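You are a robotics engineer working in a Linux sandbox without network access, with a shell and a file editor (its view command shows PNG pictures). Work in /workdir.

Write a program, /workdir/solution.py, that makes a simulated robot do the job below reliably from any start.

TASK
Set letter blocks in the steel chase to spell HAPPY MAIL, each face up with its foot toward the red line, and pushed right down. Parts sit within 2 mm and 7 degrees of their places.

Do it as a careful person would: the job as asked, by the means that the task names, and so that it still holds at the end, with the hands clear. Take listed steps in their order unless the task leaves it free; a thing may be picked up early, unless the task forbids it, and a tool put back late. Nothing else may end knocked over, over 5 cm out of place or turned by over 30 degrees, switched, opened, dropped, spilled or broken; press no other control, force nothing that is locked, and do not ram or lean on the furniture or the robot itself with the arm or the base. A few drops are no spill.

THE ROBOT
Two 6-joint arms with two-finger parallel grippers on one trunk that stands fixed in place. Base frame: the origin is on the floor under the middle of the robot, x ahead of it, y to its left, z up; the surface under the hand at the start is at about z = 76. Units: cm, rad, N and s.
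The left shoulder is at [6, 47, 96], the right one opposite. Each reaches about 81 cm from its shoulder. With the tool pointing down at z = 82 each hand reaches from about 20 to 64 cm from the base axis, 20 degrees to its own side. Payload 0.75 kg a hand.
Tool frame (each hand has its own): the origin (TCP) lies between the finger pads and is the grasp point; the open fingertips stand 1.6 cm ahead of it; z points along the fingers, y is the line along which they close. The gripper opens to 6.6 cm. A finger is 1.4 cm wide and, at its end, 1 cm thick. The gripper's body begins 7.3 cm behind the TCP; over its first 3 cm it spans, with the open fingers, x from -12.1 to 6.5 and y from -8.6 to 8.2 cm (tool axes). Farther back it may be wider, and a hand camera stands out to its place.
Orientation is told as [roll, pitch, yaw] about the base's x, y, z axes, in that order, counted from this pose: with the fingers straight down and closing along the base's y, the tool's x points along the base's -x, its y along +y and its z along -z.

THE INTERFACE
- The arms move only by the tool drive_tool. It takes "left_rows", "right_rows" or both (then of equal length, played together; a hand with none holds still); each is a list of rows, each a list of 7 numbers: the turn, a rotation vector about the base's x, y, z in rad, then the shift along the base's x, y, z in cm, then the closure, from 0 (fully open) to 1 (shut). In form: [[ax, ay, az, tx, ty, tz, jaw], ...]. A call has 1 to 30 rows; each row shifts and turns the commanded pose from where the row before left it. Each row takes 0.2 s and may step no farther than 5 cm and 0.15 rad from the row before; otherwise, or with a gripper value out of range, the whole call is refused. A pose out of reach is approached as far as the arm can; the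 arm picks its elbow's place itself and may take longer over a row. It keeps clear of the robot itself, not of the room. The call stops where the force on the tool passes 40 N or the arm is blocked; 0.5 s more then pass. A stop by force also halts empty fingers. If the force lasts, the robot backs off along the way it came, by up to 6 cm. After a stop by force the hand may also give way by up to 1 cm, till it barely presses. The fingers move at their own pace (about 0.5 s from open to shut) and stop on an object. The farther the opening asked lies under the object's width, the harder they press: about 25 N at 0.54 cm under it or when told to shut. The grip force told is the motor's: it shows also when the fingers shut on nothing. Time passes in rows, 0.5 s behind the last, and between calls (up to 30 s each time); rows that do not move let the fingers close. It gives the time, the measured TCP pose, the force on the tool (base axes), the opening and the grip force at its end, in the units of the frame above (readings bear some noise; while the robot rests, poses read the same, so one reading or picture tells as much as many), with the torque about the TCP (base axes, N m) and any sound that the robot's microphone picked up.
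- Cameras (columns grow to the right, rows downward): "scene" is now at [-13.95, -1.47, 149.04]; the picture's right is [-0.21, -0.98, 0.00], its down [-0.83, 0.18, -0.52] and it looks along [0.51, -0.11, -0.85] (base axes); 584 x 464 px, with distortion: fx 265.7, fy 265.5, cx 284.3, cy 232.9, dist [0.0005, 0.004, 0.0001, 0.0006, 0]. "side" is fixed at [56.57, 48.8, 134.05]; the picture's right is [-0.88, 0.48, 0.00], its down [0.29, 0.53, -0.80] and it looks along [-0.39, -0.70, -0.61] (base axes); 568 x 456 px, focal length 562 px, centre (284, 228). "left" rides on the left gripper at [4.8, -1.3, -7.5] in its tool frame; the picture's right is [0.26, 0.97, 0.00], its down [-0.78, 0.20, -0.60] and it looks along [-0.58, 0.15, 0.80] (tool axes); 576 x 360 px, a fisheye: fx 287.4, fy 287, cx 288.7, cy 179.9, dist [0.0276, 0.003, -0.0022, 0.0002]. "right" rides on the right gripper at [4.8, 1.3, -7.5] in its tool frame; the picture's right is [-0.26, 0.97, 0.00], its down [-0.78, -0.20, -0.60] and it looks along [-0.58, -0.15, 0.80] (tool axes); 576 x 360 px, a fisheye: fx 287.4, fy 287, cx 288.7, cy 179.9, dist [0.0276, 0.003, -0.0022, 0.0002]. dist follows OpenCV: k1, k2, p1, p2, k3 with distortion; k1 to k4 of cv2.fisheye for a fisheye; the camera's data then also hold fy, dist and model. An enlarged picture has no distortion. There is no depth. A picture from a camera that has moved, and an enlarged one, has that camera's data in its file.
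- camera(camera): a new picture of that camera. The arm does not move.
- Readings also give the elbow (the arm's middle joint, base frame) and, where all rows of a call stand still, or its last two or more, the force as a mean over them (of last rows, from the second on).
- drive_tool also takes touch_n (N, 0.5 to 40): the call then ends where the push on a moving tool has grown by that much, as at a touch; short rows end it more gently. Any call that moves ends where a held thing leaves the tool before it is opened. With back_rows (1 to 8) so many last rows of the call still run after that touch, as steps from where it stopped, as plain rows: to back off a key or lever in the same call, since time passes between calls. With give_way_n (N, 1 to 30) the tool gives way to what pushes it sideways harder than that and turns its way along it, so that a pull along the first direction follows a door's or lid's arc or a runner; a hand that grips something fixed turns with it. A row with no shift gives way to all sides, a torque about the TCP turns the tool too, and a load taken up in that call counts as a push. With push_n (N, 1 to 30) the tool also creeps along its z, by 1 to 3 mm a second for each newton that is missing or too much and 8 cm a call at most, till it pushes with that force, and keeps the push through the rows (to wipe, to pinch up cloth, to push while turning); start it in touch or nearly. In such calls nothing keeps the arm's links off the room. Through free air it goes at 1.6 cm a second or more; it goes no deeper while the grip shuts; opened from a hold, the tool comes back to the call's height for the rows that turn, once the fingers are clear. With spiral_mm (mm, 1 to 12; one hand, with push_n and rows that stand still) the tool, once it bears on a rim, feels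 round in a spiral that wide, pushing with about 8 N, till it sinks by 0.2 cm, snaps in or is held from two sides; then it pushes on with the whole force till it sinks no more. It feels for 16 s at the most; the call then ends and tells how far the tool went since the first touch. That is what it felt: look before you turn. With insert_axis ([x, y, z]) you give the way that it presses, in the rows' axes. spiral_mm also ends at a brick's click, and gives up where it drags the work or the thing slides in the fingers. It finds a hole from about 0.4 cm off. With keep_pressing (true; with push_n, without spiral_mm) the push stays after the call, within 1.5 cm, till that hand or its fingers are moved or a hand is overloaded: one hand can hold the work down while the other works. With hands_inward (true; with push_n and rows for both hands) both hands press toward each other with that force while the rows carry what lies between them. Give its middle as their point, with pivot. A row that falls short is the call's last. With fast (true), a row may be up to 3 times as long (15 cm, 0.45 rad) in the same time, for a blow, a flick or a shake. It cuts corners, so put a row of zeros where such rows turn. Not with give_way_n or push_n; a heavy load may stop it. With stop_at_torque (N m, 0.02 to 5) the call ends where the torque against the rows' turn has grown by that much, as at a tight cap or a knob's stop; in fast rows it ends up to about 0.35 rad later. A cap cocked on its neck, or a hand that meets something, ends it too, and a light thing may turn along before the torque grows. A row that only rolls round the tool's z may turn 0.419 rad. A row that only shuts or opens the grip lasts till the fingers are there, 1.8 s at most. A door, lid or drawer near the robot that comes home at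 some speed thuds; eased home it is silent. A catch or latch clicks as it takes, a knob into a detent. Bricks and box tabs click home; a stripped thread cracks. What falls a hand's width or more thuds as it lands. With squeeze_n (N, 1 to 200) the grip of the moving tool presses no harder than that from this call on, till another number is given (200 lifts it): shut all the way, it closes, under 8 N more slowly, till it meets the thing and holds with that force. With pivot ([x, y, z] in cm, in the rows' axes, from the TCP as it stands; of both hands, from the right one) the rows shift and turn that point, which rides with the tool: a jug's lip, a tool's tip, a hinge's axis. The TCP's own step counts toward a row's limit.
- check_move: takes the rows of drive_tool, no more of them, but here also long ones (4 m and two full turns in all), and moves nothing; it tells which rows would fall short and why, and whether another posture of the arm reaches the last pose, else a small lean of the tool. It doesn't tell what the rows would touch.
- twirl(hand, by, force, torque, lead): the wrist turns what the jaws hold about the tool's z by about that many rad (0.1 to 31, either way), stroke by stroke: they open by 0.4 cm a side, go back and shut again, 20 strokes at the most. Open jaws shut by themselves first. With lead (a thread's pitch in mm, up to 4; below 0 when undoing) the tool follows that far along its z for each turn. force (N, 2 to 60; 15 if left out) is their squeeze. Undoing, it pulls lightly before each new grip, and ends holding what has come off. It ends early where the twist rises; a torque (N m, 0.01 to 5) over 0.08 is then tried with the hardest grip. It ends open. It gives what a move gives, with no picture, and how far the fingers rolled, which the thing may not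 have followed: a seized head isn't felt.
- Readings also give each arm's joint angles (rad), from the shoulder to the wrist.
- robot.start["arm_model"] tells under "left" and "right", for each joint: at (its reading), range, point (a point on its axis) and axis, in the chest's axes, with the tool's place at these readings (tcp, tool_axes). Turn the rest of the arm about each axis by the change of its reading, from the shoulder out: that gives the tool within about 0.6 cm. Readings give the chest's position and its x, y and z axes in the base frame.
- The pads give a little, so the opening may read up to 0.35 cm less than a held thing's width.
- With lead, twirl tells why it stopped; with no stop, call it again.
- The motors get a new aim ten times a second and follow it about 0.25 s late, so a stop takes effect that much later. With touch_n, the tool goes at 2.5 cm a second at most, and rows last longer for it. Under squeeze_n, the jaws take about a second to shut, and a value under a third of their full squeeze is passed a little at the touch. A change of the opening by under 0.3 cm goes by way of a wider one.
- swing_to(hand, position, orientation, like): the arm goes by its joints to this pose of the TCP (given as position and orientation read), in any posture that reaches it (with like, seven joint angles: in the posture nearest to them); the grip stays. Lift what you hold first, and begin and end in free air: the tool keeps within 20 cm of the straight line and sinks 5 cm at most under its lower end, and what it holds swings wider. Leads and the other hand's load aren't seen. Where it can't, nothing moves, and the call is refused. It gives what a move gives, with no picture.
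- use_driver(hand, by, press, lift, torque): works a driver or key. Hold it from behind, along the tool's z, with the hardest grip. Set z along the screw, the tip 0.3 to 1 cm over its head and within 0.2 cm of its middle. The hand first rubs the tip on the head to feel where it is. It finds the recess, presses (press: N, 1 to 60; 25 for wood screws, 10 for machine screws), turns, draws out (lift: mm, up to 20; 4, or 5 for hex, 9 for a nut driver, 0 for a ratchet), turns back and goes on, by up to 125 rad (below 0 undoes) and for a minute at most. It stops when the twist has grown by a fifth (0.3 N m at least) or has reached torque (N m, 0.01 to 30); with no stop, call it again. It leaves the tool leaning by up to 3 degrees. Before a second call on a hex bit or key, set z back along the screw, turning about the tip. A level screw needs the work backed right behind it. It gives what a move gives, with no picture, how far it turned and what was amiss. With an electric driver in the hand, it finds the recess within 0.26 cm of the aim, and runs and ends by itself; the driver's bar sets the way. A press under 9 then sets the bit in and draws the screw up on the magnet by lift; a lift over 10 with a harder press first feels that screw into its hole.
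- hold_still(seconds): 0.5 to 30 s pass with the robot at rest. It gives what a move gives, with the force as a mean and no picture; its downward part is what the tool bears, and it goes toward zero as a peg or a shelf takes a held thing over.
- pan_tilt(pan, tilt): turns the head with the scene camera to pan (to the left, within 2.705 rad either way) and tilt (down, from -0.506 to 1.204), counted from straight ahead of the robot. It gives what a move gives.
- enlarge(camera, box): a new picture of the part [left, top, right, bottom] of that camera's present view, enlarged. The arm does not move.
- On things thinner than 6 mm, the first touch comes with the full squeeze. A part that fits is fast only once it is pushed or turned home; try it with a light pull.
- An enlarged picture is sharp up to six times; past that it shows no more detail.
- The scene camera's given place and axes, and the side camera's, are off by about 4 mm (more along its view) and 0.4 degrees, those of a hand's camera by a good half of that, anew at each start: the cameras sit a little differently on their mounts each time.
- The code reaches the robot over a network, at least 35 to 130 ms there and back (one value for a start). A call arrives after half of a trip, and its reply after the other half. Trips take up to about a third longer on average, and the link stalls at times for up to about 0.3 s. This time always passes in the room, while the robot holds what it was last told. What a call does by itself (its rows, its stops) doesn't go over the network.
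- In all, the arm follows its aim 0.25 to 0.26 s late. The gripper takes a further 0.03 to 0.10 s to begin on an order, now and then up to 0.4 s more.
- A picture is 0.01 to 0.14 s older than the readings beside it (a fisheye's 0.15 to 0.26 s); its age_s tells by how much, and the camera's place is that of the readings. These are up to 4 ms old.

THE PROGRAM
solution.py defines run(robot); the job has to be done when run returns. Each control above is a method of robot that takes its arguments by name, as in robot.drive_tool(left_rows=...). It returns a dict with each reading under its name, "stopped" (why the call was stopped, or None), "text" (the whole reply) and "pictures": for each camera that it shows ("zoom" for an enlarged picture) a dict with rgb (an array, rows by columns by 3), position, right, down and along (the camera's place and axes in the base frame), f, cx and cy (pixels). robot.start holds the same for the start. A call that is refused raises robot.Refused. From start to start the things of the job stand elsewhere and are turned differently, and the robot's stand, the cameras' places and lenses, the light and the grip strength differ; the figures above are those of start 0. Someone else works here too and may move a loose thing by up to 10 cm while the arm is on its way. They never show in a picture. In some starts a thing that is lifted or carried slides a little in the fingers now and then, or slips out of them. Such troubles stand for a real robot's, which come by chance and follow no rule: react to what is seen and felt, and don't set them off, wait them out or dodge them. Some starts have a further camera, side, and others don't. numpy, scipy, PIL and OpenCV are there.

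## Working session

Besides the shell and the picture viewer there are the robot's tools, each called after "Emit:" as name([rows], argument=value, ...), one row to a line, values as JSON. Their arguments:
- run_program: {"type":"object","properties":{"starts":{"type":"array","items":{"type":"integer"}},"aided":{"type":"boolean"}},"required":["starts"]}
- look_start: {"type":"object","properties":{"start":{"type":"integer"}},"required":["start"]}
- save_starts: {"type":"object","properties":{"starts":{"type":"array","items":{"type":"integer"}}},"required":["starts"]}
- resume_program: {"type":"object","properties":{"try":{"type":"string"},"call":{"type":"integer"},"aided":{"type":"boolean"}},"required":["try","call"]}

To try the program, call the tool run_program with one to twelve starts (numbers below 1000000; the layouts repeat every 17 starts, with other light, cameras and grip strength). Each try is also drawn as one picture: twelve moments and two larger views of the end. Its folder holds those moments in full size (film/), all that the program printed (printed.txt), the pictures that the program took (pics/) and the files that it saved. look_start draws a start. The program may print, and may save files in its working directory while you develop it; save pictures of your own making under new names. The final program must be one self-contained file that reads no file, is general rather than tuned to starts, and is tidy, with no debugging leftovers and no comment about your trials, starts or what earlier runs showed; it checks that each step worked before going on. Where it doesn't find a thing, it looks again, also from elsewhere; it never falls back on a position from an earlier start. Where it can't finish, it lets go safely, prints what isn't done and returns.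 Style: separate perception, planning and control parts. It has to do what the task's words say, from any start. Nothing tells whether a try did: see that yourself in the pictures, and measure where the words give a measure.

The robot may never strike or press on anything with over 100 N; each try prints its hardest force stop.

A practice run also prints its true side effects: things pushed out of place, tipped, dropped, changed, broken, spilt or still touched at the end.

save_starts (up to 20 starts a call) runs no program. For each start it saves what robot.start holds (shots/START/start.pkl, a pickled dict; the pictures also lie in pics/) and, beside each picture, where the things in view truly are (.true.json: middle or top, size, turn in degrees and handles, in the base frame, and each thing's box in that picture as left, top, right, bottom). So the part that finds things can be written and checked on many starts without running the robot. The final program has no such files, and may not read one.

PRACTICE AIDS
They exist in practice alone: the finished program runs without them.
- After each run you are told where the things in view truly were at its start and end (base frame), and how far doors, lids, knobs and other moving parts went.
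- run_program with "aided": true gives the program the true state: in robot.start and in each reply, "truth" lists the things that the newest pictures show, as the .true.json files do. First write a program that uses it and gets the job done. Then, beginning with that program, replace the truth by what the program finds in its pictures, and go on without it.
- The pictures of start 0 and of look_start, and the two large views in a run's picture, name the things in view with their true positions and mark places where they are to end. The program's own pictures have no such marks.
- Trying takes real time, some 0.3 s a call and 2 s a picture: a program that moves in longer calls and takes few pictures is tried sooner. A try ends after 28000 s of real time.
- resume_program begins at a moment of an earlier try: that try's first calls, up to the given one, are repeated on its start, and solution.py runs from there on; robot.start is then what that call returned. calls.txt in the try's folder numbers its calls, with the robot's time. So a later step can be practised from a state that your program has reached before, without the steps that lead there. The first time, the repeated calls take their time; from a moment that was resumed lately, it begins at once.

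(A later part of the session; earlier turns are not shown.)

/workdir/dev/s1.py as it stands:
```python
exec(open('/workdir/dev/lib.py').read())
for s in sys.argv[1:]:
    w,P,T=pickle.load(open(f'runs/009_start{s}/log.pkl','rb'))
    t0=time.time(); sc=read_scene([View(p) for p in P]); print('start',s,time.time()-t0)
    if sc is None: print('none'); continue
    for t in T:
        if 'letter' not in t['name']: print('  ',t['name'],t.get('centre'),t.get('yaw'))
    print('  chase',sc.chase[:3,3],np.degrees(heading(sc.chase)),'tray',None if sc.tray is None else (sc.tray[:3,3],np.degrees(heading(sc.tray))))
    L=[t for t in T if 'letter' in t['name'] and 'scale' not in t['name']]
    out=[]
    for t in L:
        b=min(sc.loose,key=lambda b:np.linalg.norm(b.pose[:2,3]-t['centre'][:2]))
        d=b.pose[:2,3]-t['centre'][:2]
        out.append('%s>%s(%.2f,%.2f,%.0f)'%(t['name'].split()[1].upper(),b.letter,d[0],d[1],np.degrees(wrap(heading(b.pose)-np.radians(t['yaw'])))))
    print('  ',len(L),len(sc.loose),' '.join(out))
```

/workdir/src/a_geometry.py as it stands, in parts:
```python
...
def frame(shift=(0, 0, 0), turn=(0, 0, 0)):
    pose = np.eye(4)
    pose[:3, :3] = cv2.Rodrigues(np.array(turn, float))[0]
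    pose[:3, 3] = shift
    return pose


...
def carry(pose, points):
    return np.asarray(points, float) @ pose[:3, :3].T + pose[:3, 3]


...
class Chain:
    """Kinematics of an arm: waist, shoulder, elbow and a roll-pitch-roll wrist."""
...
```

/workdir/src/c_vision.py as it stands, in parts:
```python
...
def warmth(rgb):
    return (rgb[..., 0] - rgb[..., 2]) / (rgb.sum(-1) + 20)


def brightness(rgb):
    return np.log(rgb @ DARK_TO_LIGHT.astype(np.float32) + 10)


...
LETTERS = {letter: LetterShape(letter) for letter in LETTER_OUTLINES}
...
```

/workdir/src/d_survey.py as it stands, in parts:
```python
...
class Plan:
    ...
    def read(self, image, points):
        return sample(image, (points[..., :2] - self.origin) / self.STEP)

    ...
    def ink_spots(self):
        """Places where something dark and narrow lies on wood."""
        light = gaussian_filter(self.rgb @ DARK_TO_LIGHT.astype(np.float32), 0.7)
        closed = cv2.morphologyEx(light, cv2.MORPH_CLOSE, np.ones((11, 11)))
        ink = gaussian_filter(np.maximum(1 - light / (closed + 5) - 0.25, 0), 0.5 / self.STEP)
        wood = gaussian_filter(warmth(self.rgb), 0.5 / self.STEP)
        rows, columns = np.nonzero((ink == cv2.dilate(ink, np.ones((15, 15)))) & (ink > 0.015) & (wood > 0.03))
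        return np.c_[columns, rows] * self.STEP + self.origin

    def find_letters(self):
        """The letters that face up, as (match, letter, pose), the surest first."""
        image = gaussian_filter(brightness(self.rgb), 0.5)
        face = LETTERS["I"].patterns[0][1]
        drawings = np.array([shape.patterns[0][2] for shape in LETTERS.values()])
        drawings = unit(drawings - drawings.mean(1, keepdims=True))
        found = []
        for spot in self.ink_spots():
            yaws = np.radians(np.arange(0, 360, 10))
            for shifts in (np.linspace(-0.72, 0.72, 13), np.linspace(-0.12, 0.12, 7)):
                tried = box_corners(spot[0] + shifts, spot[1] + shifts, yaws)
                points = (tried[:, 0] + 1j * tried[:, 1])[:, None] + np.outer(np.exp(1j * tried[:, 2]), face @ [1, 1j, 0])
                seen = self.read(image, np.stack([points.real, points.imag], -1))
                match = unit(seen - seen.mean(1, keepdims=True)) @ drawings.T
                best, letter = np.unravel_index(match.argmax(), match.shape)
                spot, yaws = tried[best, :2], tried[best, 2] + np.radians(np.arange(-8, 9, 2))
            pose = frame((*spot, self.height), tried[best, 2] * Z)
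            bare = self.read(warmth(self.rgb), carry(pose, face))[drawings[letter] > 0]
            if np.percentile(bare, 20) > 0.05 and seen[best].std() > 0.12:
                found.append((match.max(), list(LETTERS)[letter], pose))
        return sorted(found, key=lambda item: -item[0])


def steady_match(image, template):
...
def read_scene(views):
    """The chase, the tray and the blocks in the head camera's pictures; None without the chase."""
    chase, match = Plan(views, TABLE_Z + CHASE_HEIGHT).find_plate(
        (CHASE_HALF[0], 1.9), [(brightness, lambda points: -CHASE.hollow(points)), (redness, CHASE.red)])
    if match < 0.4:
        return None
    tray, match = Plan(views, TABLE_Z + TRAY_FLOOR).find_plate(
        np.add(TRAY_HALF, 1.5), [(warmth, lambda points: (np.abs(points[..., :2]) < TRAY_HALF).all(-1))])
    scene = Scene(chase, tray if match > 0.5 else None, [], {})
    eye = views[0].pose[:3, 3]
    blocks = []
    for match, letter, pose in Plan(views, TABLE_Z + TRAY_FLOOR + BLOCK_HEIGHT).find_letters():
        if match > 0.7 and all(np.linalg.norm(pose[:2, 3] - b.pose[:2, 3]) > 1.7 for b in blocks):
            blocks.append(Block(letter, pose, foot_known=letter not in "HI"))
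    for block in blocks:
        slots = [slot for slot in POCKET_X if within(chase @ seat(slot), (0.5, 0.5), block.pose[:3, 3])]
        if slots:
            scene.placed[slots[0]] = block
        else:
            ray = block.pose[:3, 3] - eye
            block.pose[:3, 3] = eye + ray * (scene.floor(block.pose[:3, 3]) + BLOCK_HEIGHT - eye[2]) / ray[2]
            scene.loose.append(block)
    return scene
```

```bash
cd /workdir && python3 - <<'E'
s=open('src/d_survey.py').read()
s=s.replace("(ink > 0.015) & (wood > 0.03)","(ink > 0.045) & (wood > 0.02)")
s=s.replace("""            pose = frame((*spot, self.height), tried[best, 2] * Z)
            bare = self.read(warmth(self.rgb), carry(pose, face))[drawings[letter] > 0]
            if np.percentile(bare, 20) > 0.05 and seen[best].std() > 0.12:
                found.append((match.max(), list(LETTERS)[letter], pose))
""","""            pose = frame((*spot, self.height), tried[best, 2] * Z)
            name = list(LETTERS)[letter]
            contrast = np.polyfit(LETTERS[name].patterns[0][2], seen[best], 1)[0]
            bare = self.read(wood, carry(pose, face))[drawings[letter] > 0]
            if match.max() > 0.8 and contrast > 0.68 and np.median(bare) > 0.05:
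                found.append((match.max(), name, pose))
""")
s=s.replace("""        image = gaussian_filter(brightness(self.rgb), 0.5)
        face =""","""        image, wood = gaussian_filter(brightness(self.rgb), 0.5), warmth(self.rgb)
        face =""")
s=s.replace("if match > 0.7 and all(np.linalg","if all(np.linalg")
s=s.replace("for match, letter, pose in Plan","for _, letter, pose in Plan")
open('src/d_survey.py','w').write(s)
E
python3 dev/s1.py 17 19 21 22 23 25 | grep -v -e strip -e scrap -e tag | cut -c1-150; python3 - <<'E'
import pickle,numpy as np
st=pickle.load(open('/workdir/shots/0/start.pkl','rb'))
print({k:v for k,v in st['pictures']['right'].items() if k!='rgb'})
print(st['arm_model']['right']['range']); print([k for k in st])
exec(open('/workdir/dev/lib.py').read())
c=Chain(st,'right'); print(c.shoulder,c.upper,c.fore,c.hand,c.crank)
E
cat runs/008_start0/printed.txt | head -60; cat dev/x1.py
```

```text
start 17 10.202266216278076
   steel chase [29.2, -9.0, 76.7] -90.0
  chase [29.9 -9.5 77.4] -89.75 tray (array([42.238, -6.586, 76.4  ]), np.float64(92.0))
   12 14 H>H(0.80,-0.40,-180) A>A(0.76,-0.48,1) P>P(0.62,-0.36,1) P>P(0.82,-0.40,1) Y>Y(0.76,-0.44,-0) M>M(0.88,-0.54,-1) A>A(0.70,-0.32,1) I>I(0.70,-
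start 19 10.887483596801758
  chase [34.4 -3.2 77.4] -89.75 tray (array([46.9, -3.1, 76.4]), np.float64(-89.75))
   10 14 H>H(0.14,0.92,179) A>A(0.18,0.98,0) P>P(0.14,0.88,0) P>P(0.18,0.98,-1) Y>Y(0.18,0.96,-1) M>M(0.22,0.93,0) A>A(0.10,0.90,0) I>I(0.12,0.92,-1) 
start 21 13.424368619918823
  chase [28.7 -8.5 77.4] -90.0 tray (array([41.1, -8.4, 76.4]), np.float64(90.0))
   12 14 H>H(-0.64,0.62,-179) A>A(-0.62,0.66,0) P>P(-0.62,0.56,-1) P>P(-0.62,0.66,1) Y>Y(-0.62,0.64,1) M>M(-0.49,0.62,0) A>A(-0.64,0.60,1) I>I(-0.62,0
start 22 12.56853461265564
  chase [34.8  1.1 77.4] -89.75 tray (array([47.098,  4.198, 76.4  ]), np.float64(-88.75))
   10 14 H>H(0.66,0.16,-180) A>A(0.70,0.10,1) P>P(0.56,0.08,0) P>P(0.74,0.16,0) Y>Y(0.62,0.16,0) M>M(0.64,0.04,0) A>A(0.62,0.18,1) I>I(0.68,0.22,179) 
start 23 10.566680669784546
  chase [29.2 -7.9 77.4] -90.0 tray (array([41.8, -7.7, 76.4]), np.float64(-89.75))
   12 14 H>H(-0.18,1.26,179) A>A(-0.14,1.32,0) P>P(-0.20,1.18,1) P>P(-0.18,1.36,1) Y>Y(-0.14,1.26,1) M>M(-0.07,1.39,0) A>A(-0.24,1.20,0) I>I(-0.22,1.2
start 25 10.488611459732056
  chase [29.7  1.5 77.4] -90.0 tray (array([42.3,  1.5, 76.4]), np.float64(-90.0))
   11 14 H>H(0.50,0.48,179) A>A(0.50,0.50,0) P>P(0.44,0.52,0) P>P(0.50,0.54,-1) Y>Y(0.46,0.52,0) M>M(0.47,0.53,0) A>A(0.50,0.56,0) I>I(0.48,0.52,179) 
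{'position': array([ 33.32, -16.17, 106.81]), 'right': array([ 0.2532,  0.9674, -0.0121]), 'down': array([ 0.782 , -0.1974,  0.5911]), 'along': array([ 0.5694, -0.1591, -0.8065]), 'f': 287.4, 'cx': 288.7, 'cy': 179.9, 'fy': 287.0, 'dist': array([ 0.0276,  0.003 , -0.0022,  0.0002]), 'model': 'fisheye', 'age_s': 0.231}
[[-3.05433, 3.05433], [-1.81514, 1.22173], [0.0, 0.0], [0.03491, 3.10669], [-3.05433, 3.05433], [-1.8326, 2.19911], [-3.05433, 3.05433]]
['stopped', 'text', 'time_s', 'left_position', 'left_orientation', 'left_force', 'left_moment', 'left_opening', 'left_gripper_force', 'left_joint angles', 'left_elbow', 'right_position', 'right_orientation', 'right_force', 'right_moment', 'right_opening', 'right_gripper_force', 'right_joint angles', 'right_elbow', 'chest position', 'chest axes', 'head pan, tilt', 'pictures', 'arm_model']
[  5.99 -47.    96.01] 30.583240508487652 30.00133330370502 19.9718076297565 0.19583021016660213
y cmd [0.  0.  0.  0.  0.3 0. ] mm [ 2.6  0.3 -6. ] o [-2. 17.  2.] q [ 0.3 23.1  0.7  0.  -4.3 -1.7]
y cmd [0.  0.  0.  0.  0.6 0. ] mm [ 2.5  0.3 -6. ] o [-2. 17.  2.] q [ 0.3 21.1  0.7  0.  -4.3 -1.7]
y cmd [0.  0.  0.  0.  0.9 0. ] mm [ 2.3  0.6 -6. ] o [-2. 17.  2.] q [ 2.3 21.1  0.7  0.  -4.3  0.3]
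y cmd [0.  0.  0.  0.  1.2 0. ] mm [ 2.2  0.6 -6.1] o [-2. 17.  2.] q [ 2.3 21.1  2.7  0.  -4.3  0.3]
y cmd [0.  0.  0.  0.  1.5 0. ] mm [ 2.1  0.8 -6.2] o [-2. 19.  2.] q [ 2.3 21.1  2.7  0.  -4.3  0.3]
y cmd [0.  0.  0.  0.  1.8 0. ] mm [ 1.8  2.1 -6.4] o [-2. 19.  2.] q [ 7.3 21.1  2.7  0.  -4.3  5.3]
y cmd [0.  0.  0.  0.  2.1 0. ] mm [ 1.7  2.2 -6.4] o [-2. 19.  2.] q [ 7.3 21.1  2.7  0.  -4.3  5.3]
y cmd [0.  0.  0.  0.  2.4 0. ] mm [ 1.4  2.2 -6.4] o [-2. 19.  2.] q [ 7.3 21.1  2.7  0.  -2.3  5.3]
y cmd [0.  0.  0.  0.  2.7 0. ] mm [ 1.4  2.2 -6.4] o [-2. 19.  2.] q [ 7.3 21.1  2.7  0.  -2.3  5.3]
y cmd [0. 0. 0. 0. 3. 0.] mm [ 1.2  2.8 -6.4] o [-2. 19.  2.] q [12.3 19.1  2.7  0.  -2.3  9.3]
y cmd [0.  0.  0.  0.  3.3 0. ] mm [ 1.1  2.9 -6.4] o [-2. 21.  2.] q [12.3 19.1  2.7  0.  -2.3  9.3]
y cmd [0.  0.  0.  0.  3.6 0. ] mm [ 1.   2.9 -6.4] o [-2. 21.  2.] q [12.3 19.1  2.7  0.  -2.3  9.3]
y cmd [0.  0.  0.  0.  3.9 0. ] mm [ 1.   2.9 -6.3] o [-2. 21.  2.] q [12.3 19.1  2.7  0.  -0.3  9.3]
y cmd [0.  0.  0.  0.  4.2 0. ] mm [ 0.7  3.8 -6.1] o [-2. 19.  2.] q [14.3 19.1  2.7  0.  -0.3 12.3]
y cmd [0.  0.  0.  0.  4.5 0. ] mm [ 0.8  4.5 -6.2] o [-2. 19.  2.] q [17.3 19.1  2.7  0.  -0.3 14.3]
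y cmd [0.  0.  0.  0.  4.8 0. ] mm [ 0.8  4.6 -6.2] o [-3. 19.  2.] q [17.3 19.1  2.7  0.  -0.3 14.3]
y cmd [0.  0.  0.  0.  5.1 0. ] mm [ 0.6  5.1 -6. ] o [-3. 19.  2.] q [21.3 19.1  2.7  0.  -0.3 17.3]
y cmd [0.  0.  0.  0.  5.4 0. ] mm [ 0.6  5.2 -5.9] o [-3. 19.  2.] q [21.3 19.1  2.7  0.  -0.3 17.3]
y cmd [0.  0.  0.  0.  5.7 0. ] mm [ 0.6  5.2 -5.9] o [-3. 19.  4.] q [21.3 19.1  2.7  0.  -0.3 17.3]
y cmd [0. 0. 0. 0. 6. 0.] mm [ 0.6  5.2 -5.9] o [-3. 19.  4.] q [21.3 17.1  2.7 -2.  -0.3 17.3]
y cmd [0.  0.  0.  0.  6.3 0. ] mm [ 0.5  5.2 -5.8] o [-3. 19.  4.] q [21.3 17.1  2.7 -2.  -0.3 17.3]
y cmd [0.  0.  0.  0.  6.6 0. ] mm [ 0.7  5.8 -5.8] o [-3. 19.  2.] q [22.3 17.1  2.7 -2.  -0.3 19.3]
0 cmd [0.  0.  0.  0.  6.6 0. ] mm [ 0.7  5.8 -5.7] o [-3. 19.  4.] q [22.3 17.1  2.7 -2.  -0.3 19.3]
0 cmd [0.  0.  0.  0.  6.6 0. ] mm [ 0.6  5.8 -5.7] o [-3. 19.  4.] q [22.3 17.1  2.7 -2.  -0.3 19.3]
0 cmd [0.  0.  0.  0.  6.6 0. ] mm [ 0.6  5.9 -5.8] o [-3. 19.  4.] q [22.3 17.1  4.7 -2.  -0.3 19.3]
0 cmd [0.  0.  0.  0.  6.6 0. ] mm [ 0.5  5.9 -5.8] o [-3. 19.  4.] q [22.3 17.1  4.7 -2.  -0.3 19.3]
eps cmd [0.  0.  0.  0.  6.6 0. ] mm [ 0.5  5.9 -5.8] o [-3. 19.  4.] q [22.3 17.1  4.7 -2.  -0.3 19.3]
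eps cmd [0.  0.  0.  0.  6.6 0. ] mm [ 0.5  5.9 -5.8] o [-3. 19.  4.] q [22.3 17.1  4.7 -2.  -0.3 19.3]
eps cmd [0.  0.  0.  0.  6.6 0. ] mm [ 0.4  5.9 -5.9] o [-3. 19.  4.] q [22.3 17.1  4.7 -2.  -2.3 19.3]
eps cmd [0.  0.  0.  0.  6.6 0. ] mm [ 0.4  5.9 -5.9] o [-3. 19.  4.] q [24.3 17.1  4.7 -2.  -2.3 19.3]
eps cmd [0.  0.  0.  0.  6.6 0. ] mm [ 0.4  5.9 -5.9] o [-3. 19.  4.] q [24.3 17.1  4.7 -2.  -2.3 19.3]
eps cmd [0.  0.  0.  0.  6.6 0. ] mm [ 0.3  5.9 -5.9] o [-3. 19.  4.] q [24.3 17.1  4.7 -2.  -2.3 19.3]
eps cmd [0.  0.  0.  0.  6.6 0. ] mm [ 0.3  5.9 -5.9] o [-3. 19.  4.] q [24.3 17.1  4.7 -2.  -2.3 19.3]
eps cmd [0.  0.  0.  0.  6.6 0. ] mm [ 0.3  5.9 -5.9] o [-3. 19.  4.] q [24.3 16.1  4.7 -2.  -2.3 19.3]
- cmd [ 0.   0.   0.   0.  -3.4  0. ] mm [ 0.9 -2.1 -5.8] o [-3. 19.  2.] q [ -6.7  16.1   4.7  -2.   -2.3 -10.7]
+ cmd [0.  0.  0.  0.  6.6 0. ] mm [ 0.2  5.8 -5.7] o [-4. 18.  1.] q [22.3 16.1  4.7 -2.  -2.3 21.3]
- cmd [ 0.   0.   0.   0.  -3.4  0. ] mm [ 1.  -1.9 -5.6] o [-4. 18.  1.] q [ -6.7  16.1   4.7  -2.   -2.3 -10.7]
+ cmd [0.  0.  0.  0.  6.6 0. ] mm [ 0.1  6.3 -5.7] o [-4. 18.  1.] q [24.3 16.1  4.7 -2.  -2.3 22.3]
- cmd [ 0.   0.   0.   0.  -3.4  0. ] mm [ 0.8 -1.4 -5.6] o [-4. 18.  1.] q [-4.7 16.1  4.7 -2.  -0.3 -8.7]
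+ cmd [0.  0.  0.  0.  6.6 0. ] mm [ 0.4  4.9 -5.6] o [-4. 18.  1.] q [19.3 16.1  4.7 -2.  -0.3 17.3]
- cmd [ 0.   0.   0.   0.  -3.4  0. ] mm [ 0.8 -2.9 -5.5] o [-4. 18.  1.] q [-10.7  16.1   4.7  -2.   -0.3 -13.7]
+ cmd [0.  0.  0.  0.  6.6 0. ] mm [ 0.1  5.7 -5.7] o [-4. 18.  1.] q [22.3 16.1  4.7 -2.  -0.3 19.3]
- cmd [ 0.   0.   0.   0.  -3.4  0. ] mm [ 0.7 -2.3 -5.6] o [-4. 18.  1.] q [ -6.7  16.1   4.7  -2.   -0.3 -10.7]
+ cmd [0.  0.  0.  0.  6.6 0. ] mm [-0.1  5.4 -5.6] o [-4. 18.  1.] q [22.3 16.1  5.7 -2.  -0.3 19.3]
-5 cmd [ 0.   0.   0.   0.  -3.4  0. ] mm [ 0.3 -2.3 -5.4] o [-4. 18.  1.] q [ -6.7  14.1   5.7  -2.   -0.3 -10.7]
+5 cmd [0.  0.  0.  0.  6.6 0. ] mm [-0.4  5.8 -5.5] o [-4. 18.  3.] q [24.3 14.1  5.7 -2.  -0.3 21.3]
-5 cmd [ 0.   0.   0.   0.  -3.4  0. ] mm [ 0.1 -2.3 -5.6] o [-4. 18.  1.] q [ -8.7  14.1   5.7  -2.   -0.3 -10.7]
+5 cmd [0.  0.  0.  0.  6.6 0. ] mm [-0.6  5.5 -5.6] o [-4. 18.  3.] q [22.3 14.1  5.7 -2.  -0.3 19.3]
-5 cmd [ 0.   0.   0.   0.  -3.4  0. ] mm [ 0.1 -2.5 -5.5] o [-4. 18.  1.] q [ -8.7  14.1   5.7  -2.   -0.3 -10.7]
+5 cmd [0.  0.  0.  0.  6.6 0. ] mm [-0.4  5.3 -5.4] o [-4. 18.  3.] q [22.3 12.1  5.7 -2.  -0.3 19.3]
yaw cmd [0.  0.  2.  0.  6.6 0. ] mm [-0.4  5.3 -5.4] o [-4. 18.  3.] q [22.3 12.1  5.7 -2.  -0.3 19.3]
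yaw cmd [0.  0.  4.  0.  6.6 0. ] mm [-0.4  5.7 -5.3] o [-4. 18.  3.] q [24.3 12.1  5.7 -2.  -0.3 21.3]
yaw cmd [0.  0.  6.  0.  6.6 0. ] mm [-0.5  5.8 -5.3] o [-4. 18.  3.] q [24.3 12.1  5.7 -2.  -0.3 21.3]
yaw cmd [0.  0.  8.  0.  6.6 0. ] mm [-0.5  5.8 -5.3] o [-4. 18.  3.] q [24.3 12.1  5.7 -2.  -0.3 21.3]
yaw cmd [ 0.   0.  10.   0.   6.6  0. ] mm [-0.4  5.9 -5.3] o [-4. 17.  9.] q [24.3 12.1  5.7 -2.  -0.3 16.3]
yaw cmd [ 0.   0.  12.   0.   6.6  0. ] mm [-0.4  5.9 -5.3] o [-4. 17.  9.] q [24.3 12.1  5.7 -2.  -0.3 16.3]
yaw cmd [ 0.   0.  14.   0.   6.6  0. ] mm [-0.5  5.9 -5.3] o [-4. 15.  9.] q [24.3 12.1  5.7 -2.  -0.3 16.3]
yaw cmd [ 0.   0.  16.   0.   6.6  0. ] mm [-0.5  6.  -5.3] o [-4. 15.  9.] q [24.3 12.1  5.7 -2.  -0.3 16.3]
yaw cmd [ 0.   0.  18.   0.   6.6  0. ] mm [-0.5  6.1 -5.3] o [-2. 16. 12.] q [24.3 12.1  5.7  0.  -0.3 10.3]
yaw cmd [ 0.   0.  20.   0.   6.6  0. ] mm [-0.5  6.  -5.3] o [-1. 16. 16.] q [24.3 12.1  5.7  0.  -0.3  7.3]

def run(robot):
    np.set_printoptions(precision=1,suppress=True,linewidth=220)
    side='right'; K=Chain(robot.start,side)
    pos=[32,-45,104]
    T=frame(pos)@FINGERS_DOWN; q0=K.solve(T)
    r=robot.swing_to(hand=side,position=pos,orientation=[0,0,0],like=np.insert(q0,2,0).tolist())
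    c=np.zeros(6)
    def mv(d,tag,n=1,hold=0):
        d=np.array(d,float); c[:]+=d
        r=robot.drive_tool(right_rows=[[*(d/n),0]]*n+[[0]*7]*hold)
        print(tag,'cmd',c*[1e3,1e3,1e3,10,10,10],'mm',(np.array(r['right_position'])-pos)*10,'o',np.array(r['right_orientation'])*1e3,'q',(np.array(r['right_joint angles'])[K.JOINTS]-q0)*1e3)
    for i in range(22): mv([0,0,0,0,0.03,0],'y')
    for i in range(4): mv([0,0,0,0,0,0],'0')
    for i in range(8): mv([0,0,0,0,1e-4,0],'eps')
    for i in range(5):
        mv([0,0,0,0,-1,0],'-');mv([0,0,0,0,1,0],'+')
    for i in range(3):
        mv([0,0,0,0,-1,0],'-5',5,2);mv([0,0,0,0,1,0],'+5',5,2)
    for i in range(16): mv([0,0,0.002,0,0,0],'yaw')
    for i in range(16): mv([0.002,0,0,0,0.04,0],'roll')
```

```bash
cd /workdir && ls runs/009_start17/pics runs/009_start17; cat runs/009_start17/calls.txt | cut -c1-200; cat runs/009_start17/pics/*zoom*.json | head -c 1500; df -h /workdir | tail -1
```

```text
runs/009_start17:
calls.txt
film
film.png
log.pkl
pics
printed.txt
solution.py

runs/009_start17/pics:
000_left.json
000_left.png
000_right.json
000_right.png
000_scene.json
000_scene.png
000_side.json
000_side.png
004_scene.json
004_scene.png
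005_zoom.json
005_zoom.png
006_zoom.json
006_zoom.png
007_zoom.json
007_zoom.png
1 1.9 s swing_to
2 3.5 s swing_to
3 4.7 s pan_tilt
4 4.7 s camera
5 4.8 s enlarge
6 4.9 s enlarge
7 5.0 s enlarge
{"position": [-13.53, 0.0, 149.32], "right": [-0.0006, -1.0, 0.0], "down": [-0.8299, 0.0005, -0.5578], "along": [0.5578, -0.0003, -0.8299], "f": 1271.2, "cx": 641.3, "cy": 273.5, "age_s": 0.035}{"position": [-13.53, -0.01, 149.32], "right": [-0.0006, -1.0, 0.0], "down": [-0.8299, 0.0005, -0.5578], "along": [0.5578, -0.0003, -0.8299], "f": 1271.2, "cx": 230.1, "cy": 273.5, "age_s": 0.026}{"position": [-13.53, -0.01, 149.32], "right": [-0.0006, -1.0, 0.0], "down": [-0.8299, 0.0005, -0.5578], "along": [0.5578, -0.0003, -0.8299], "f": 1271.2, "cx": -183.1, "cy": 273.5, "age_s": 0.049}/dev/vda        252G  1.6G   80G   2% /
```

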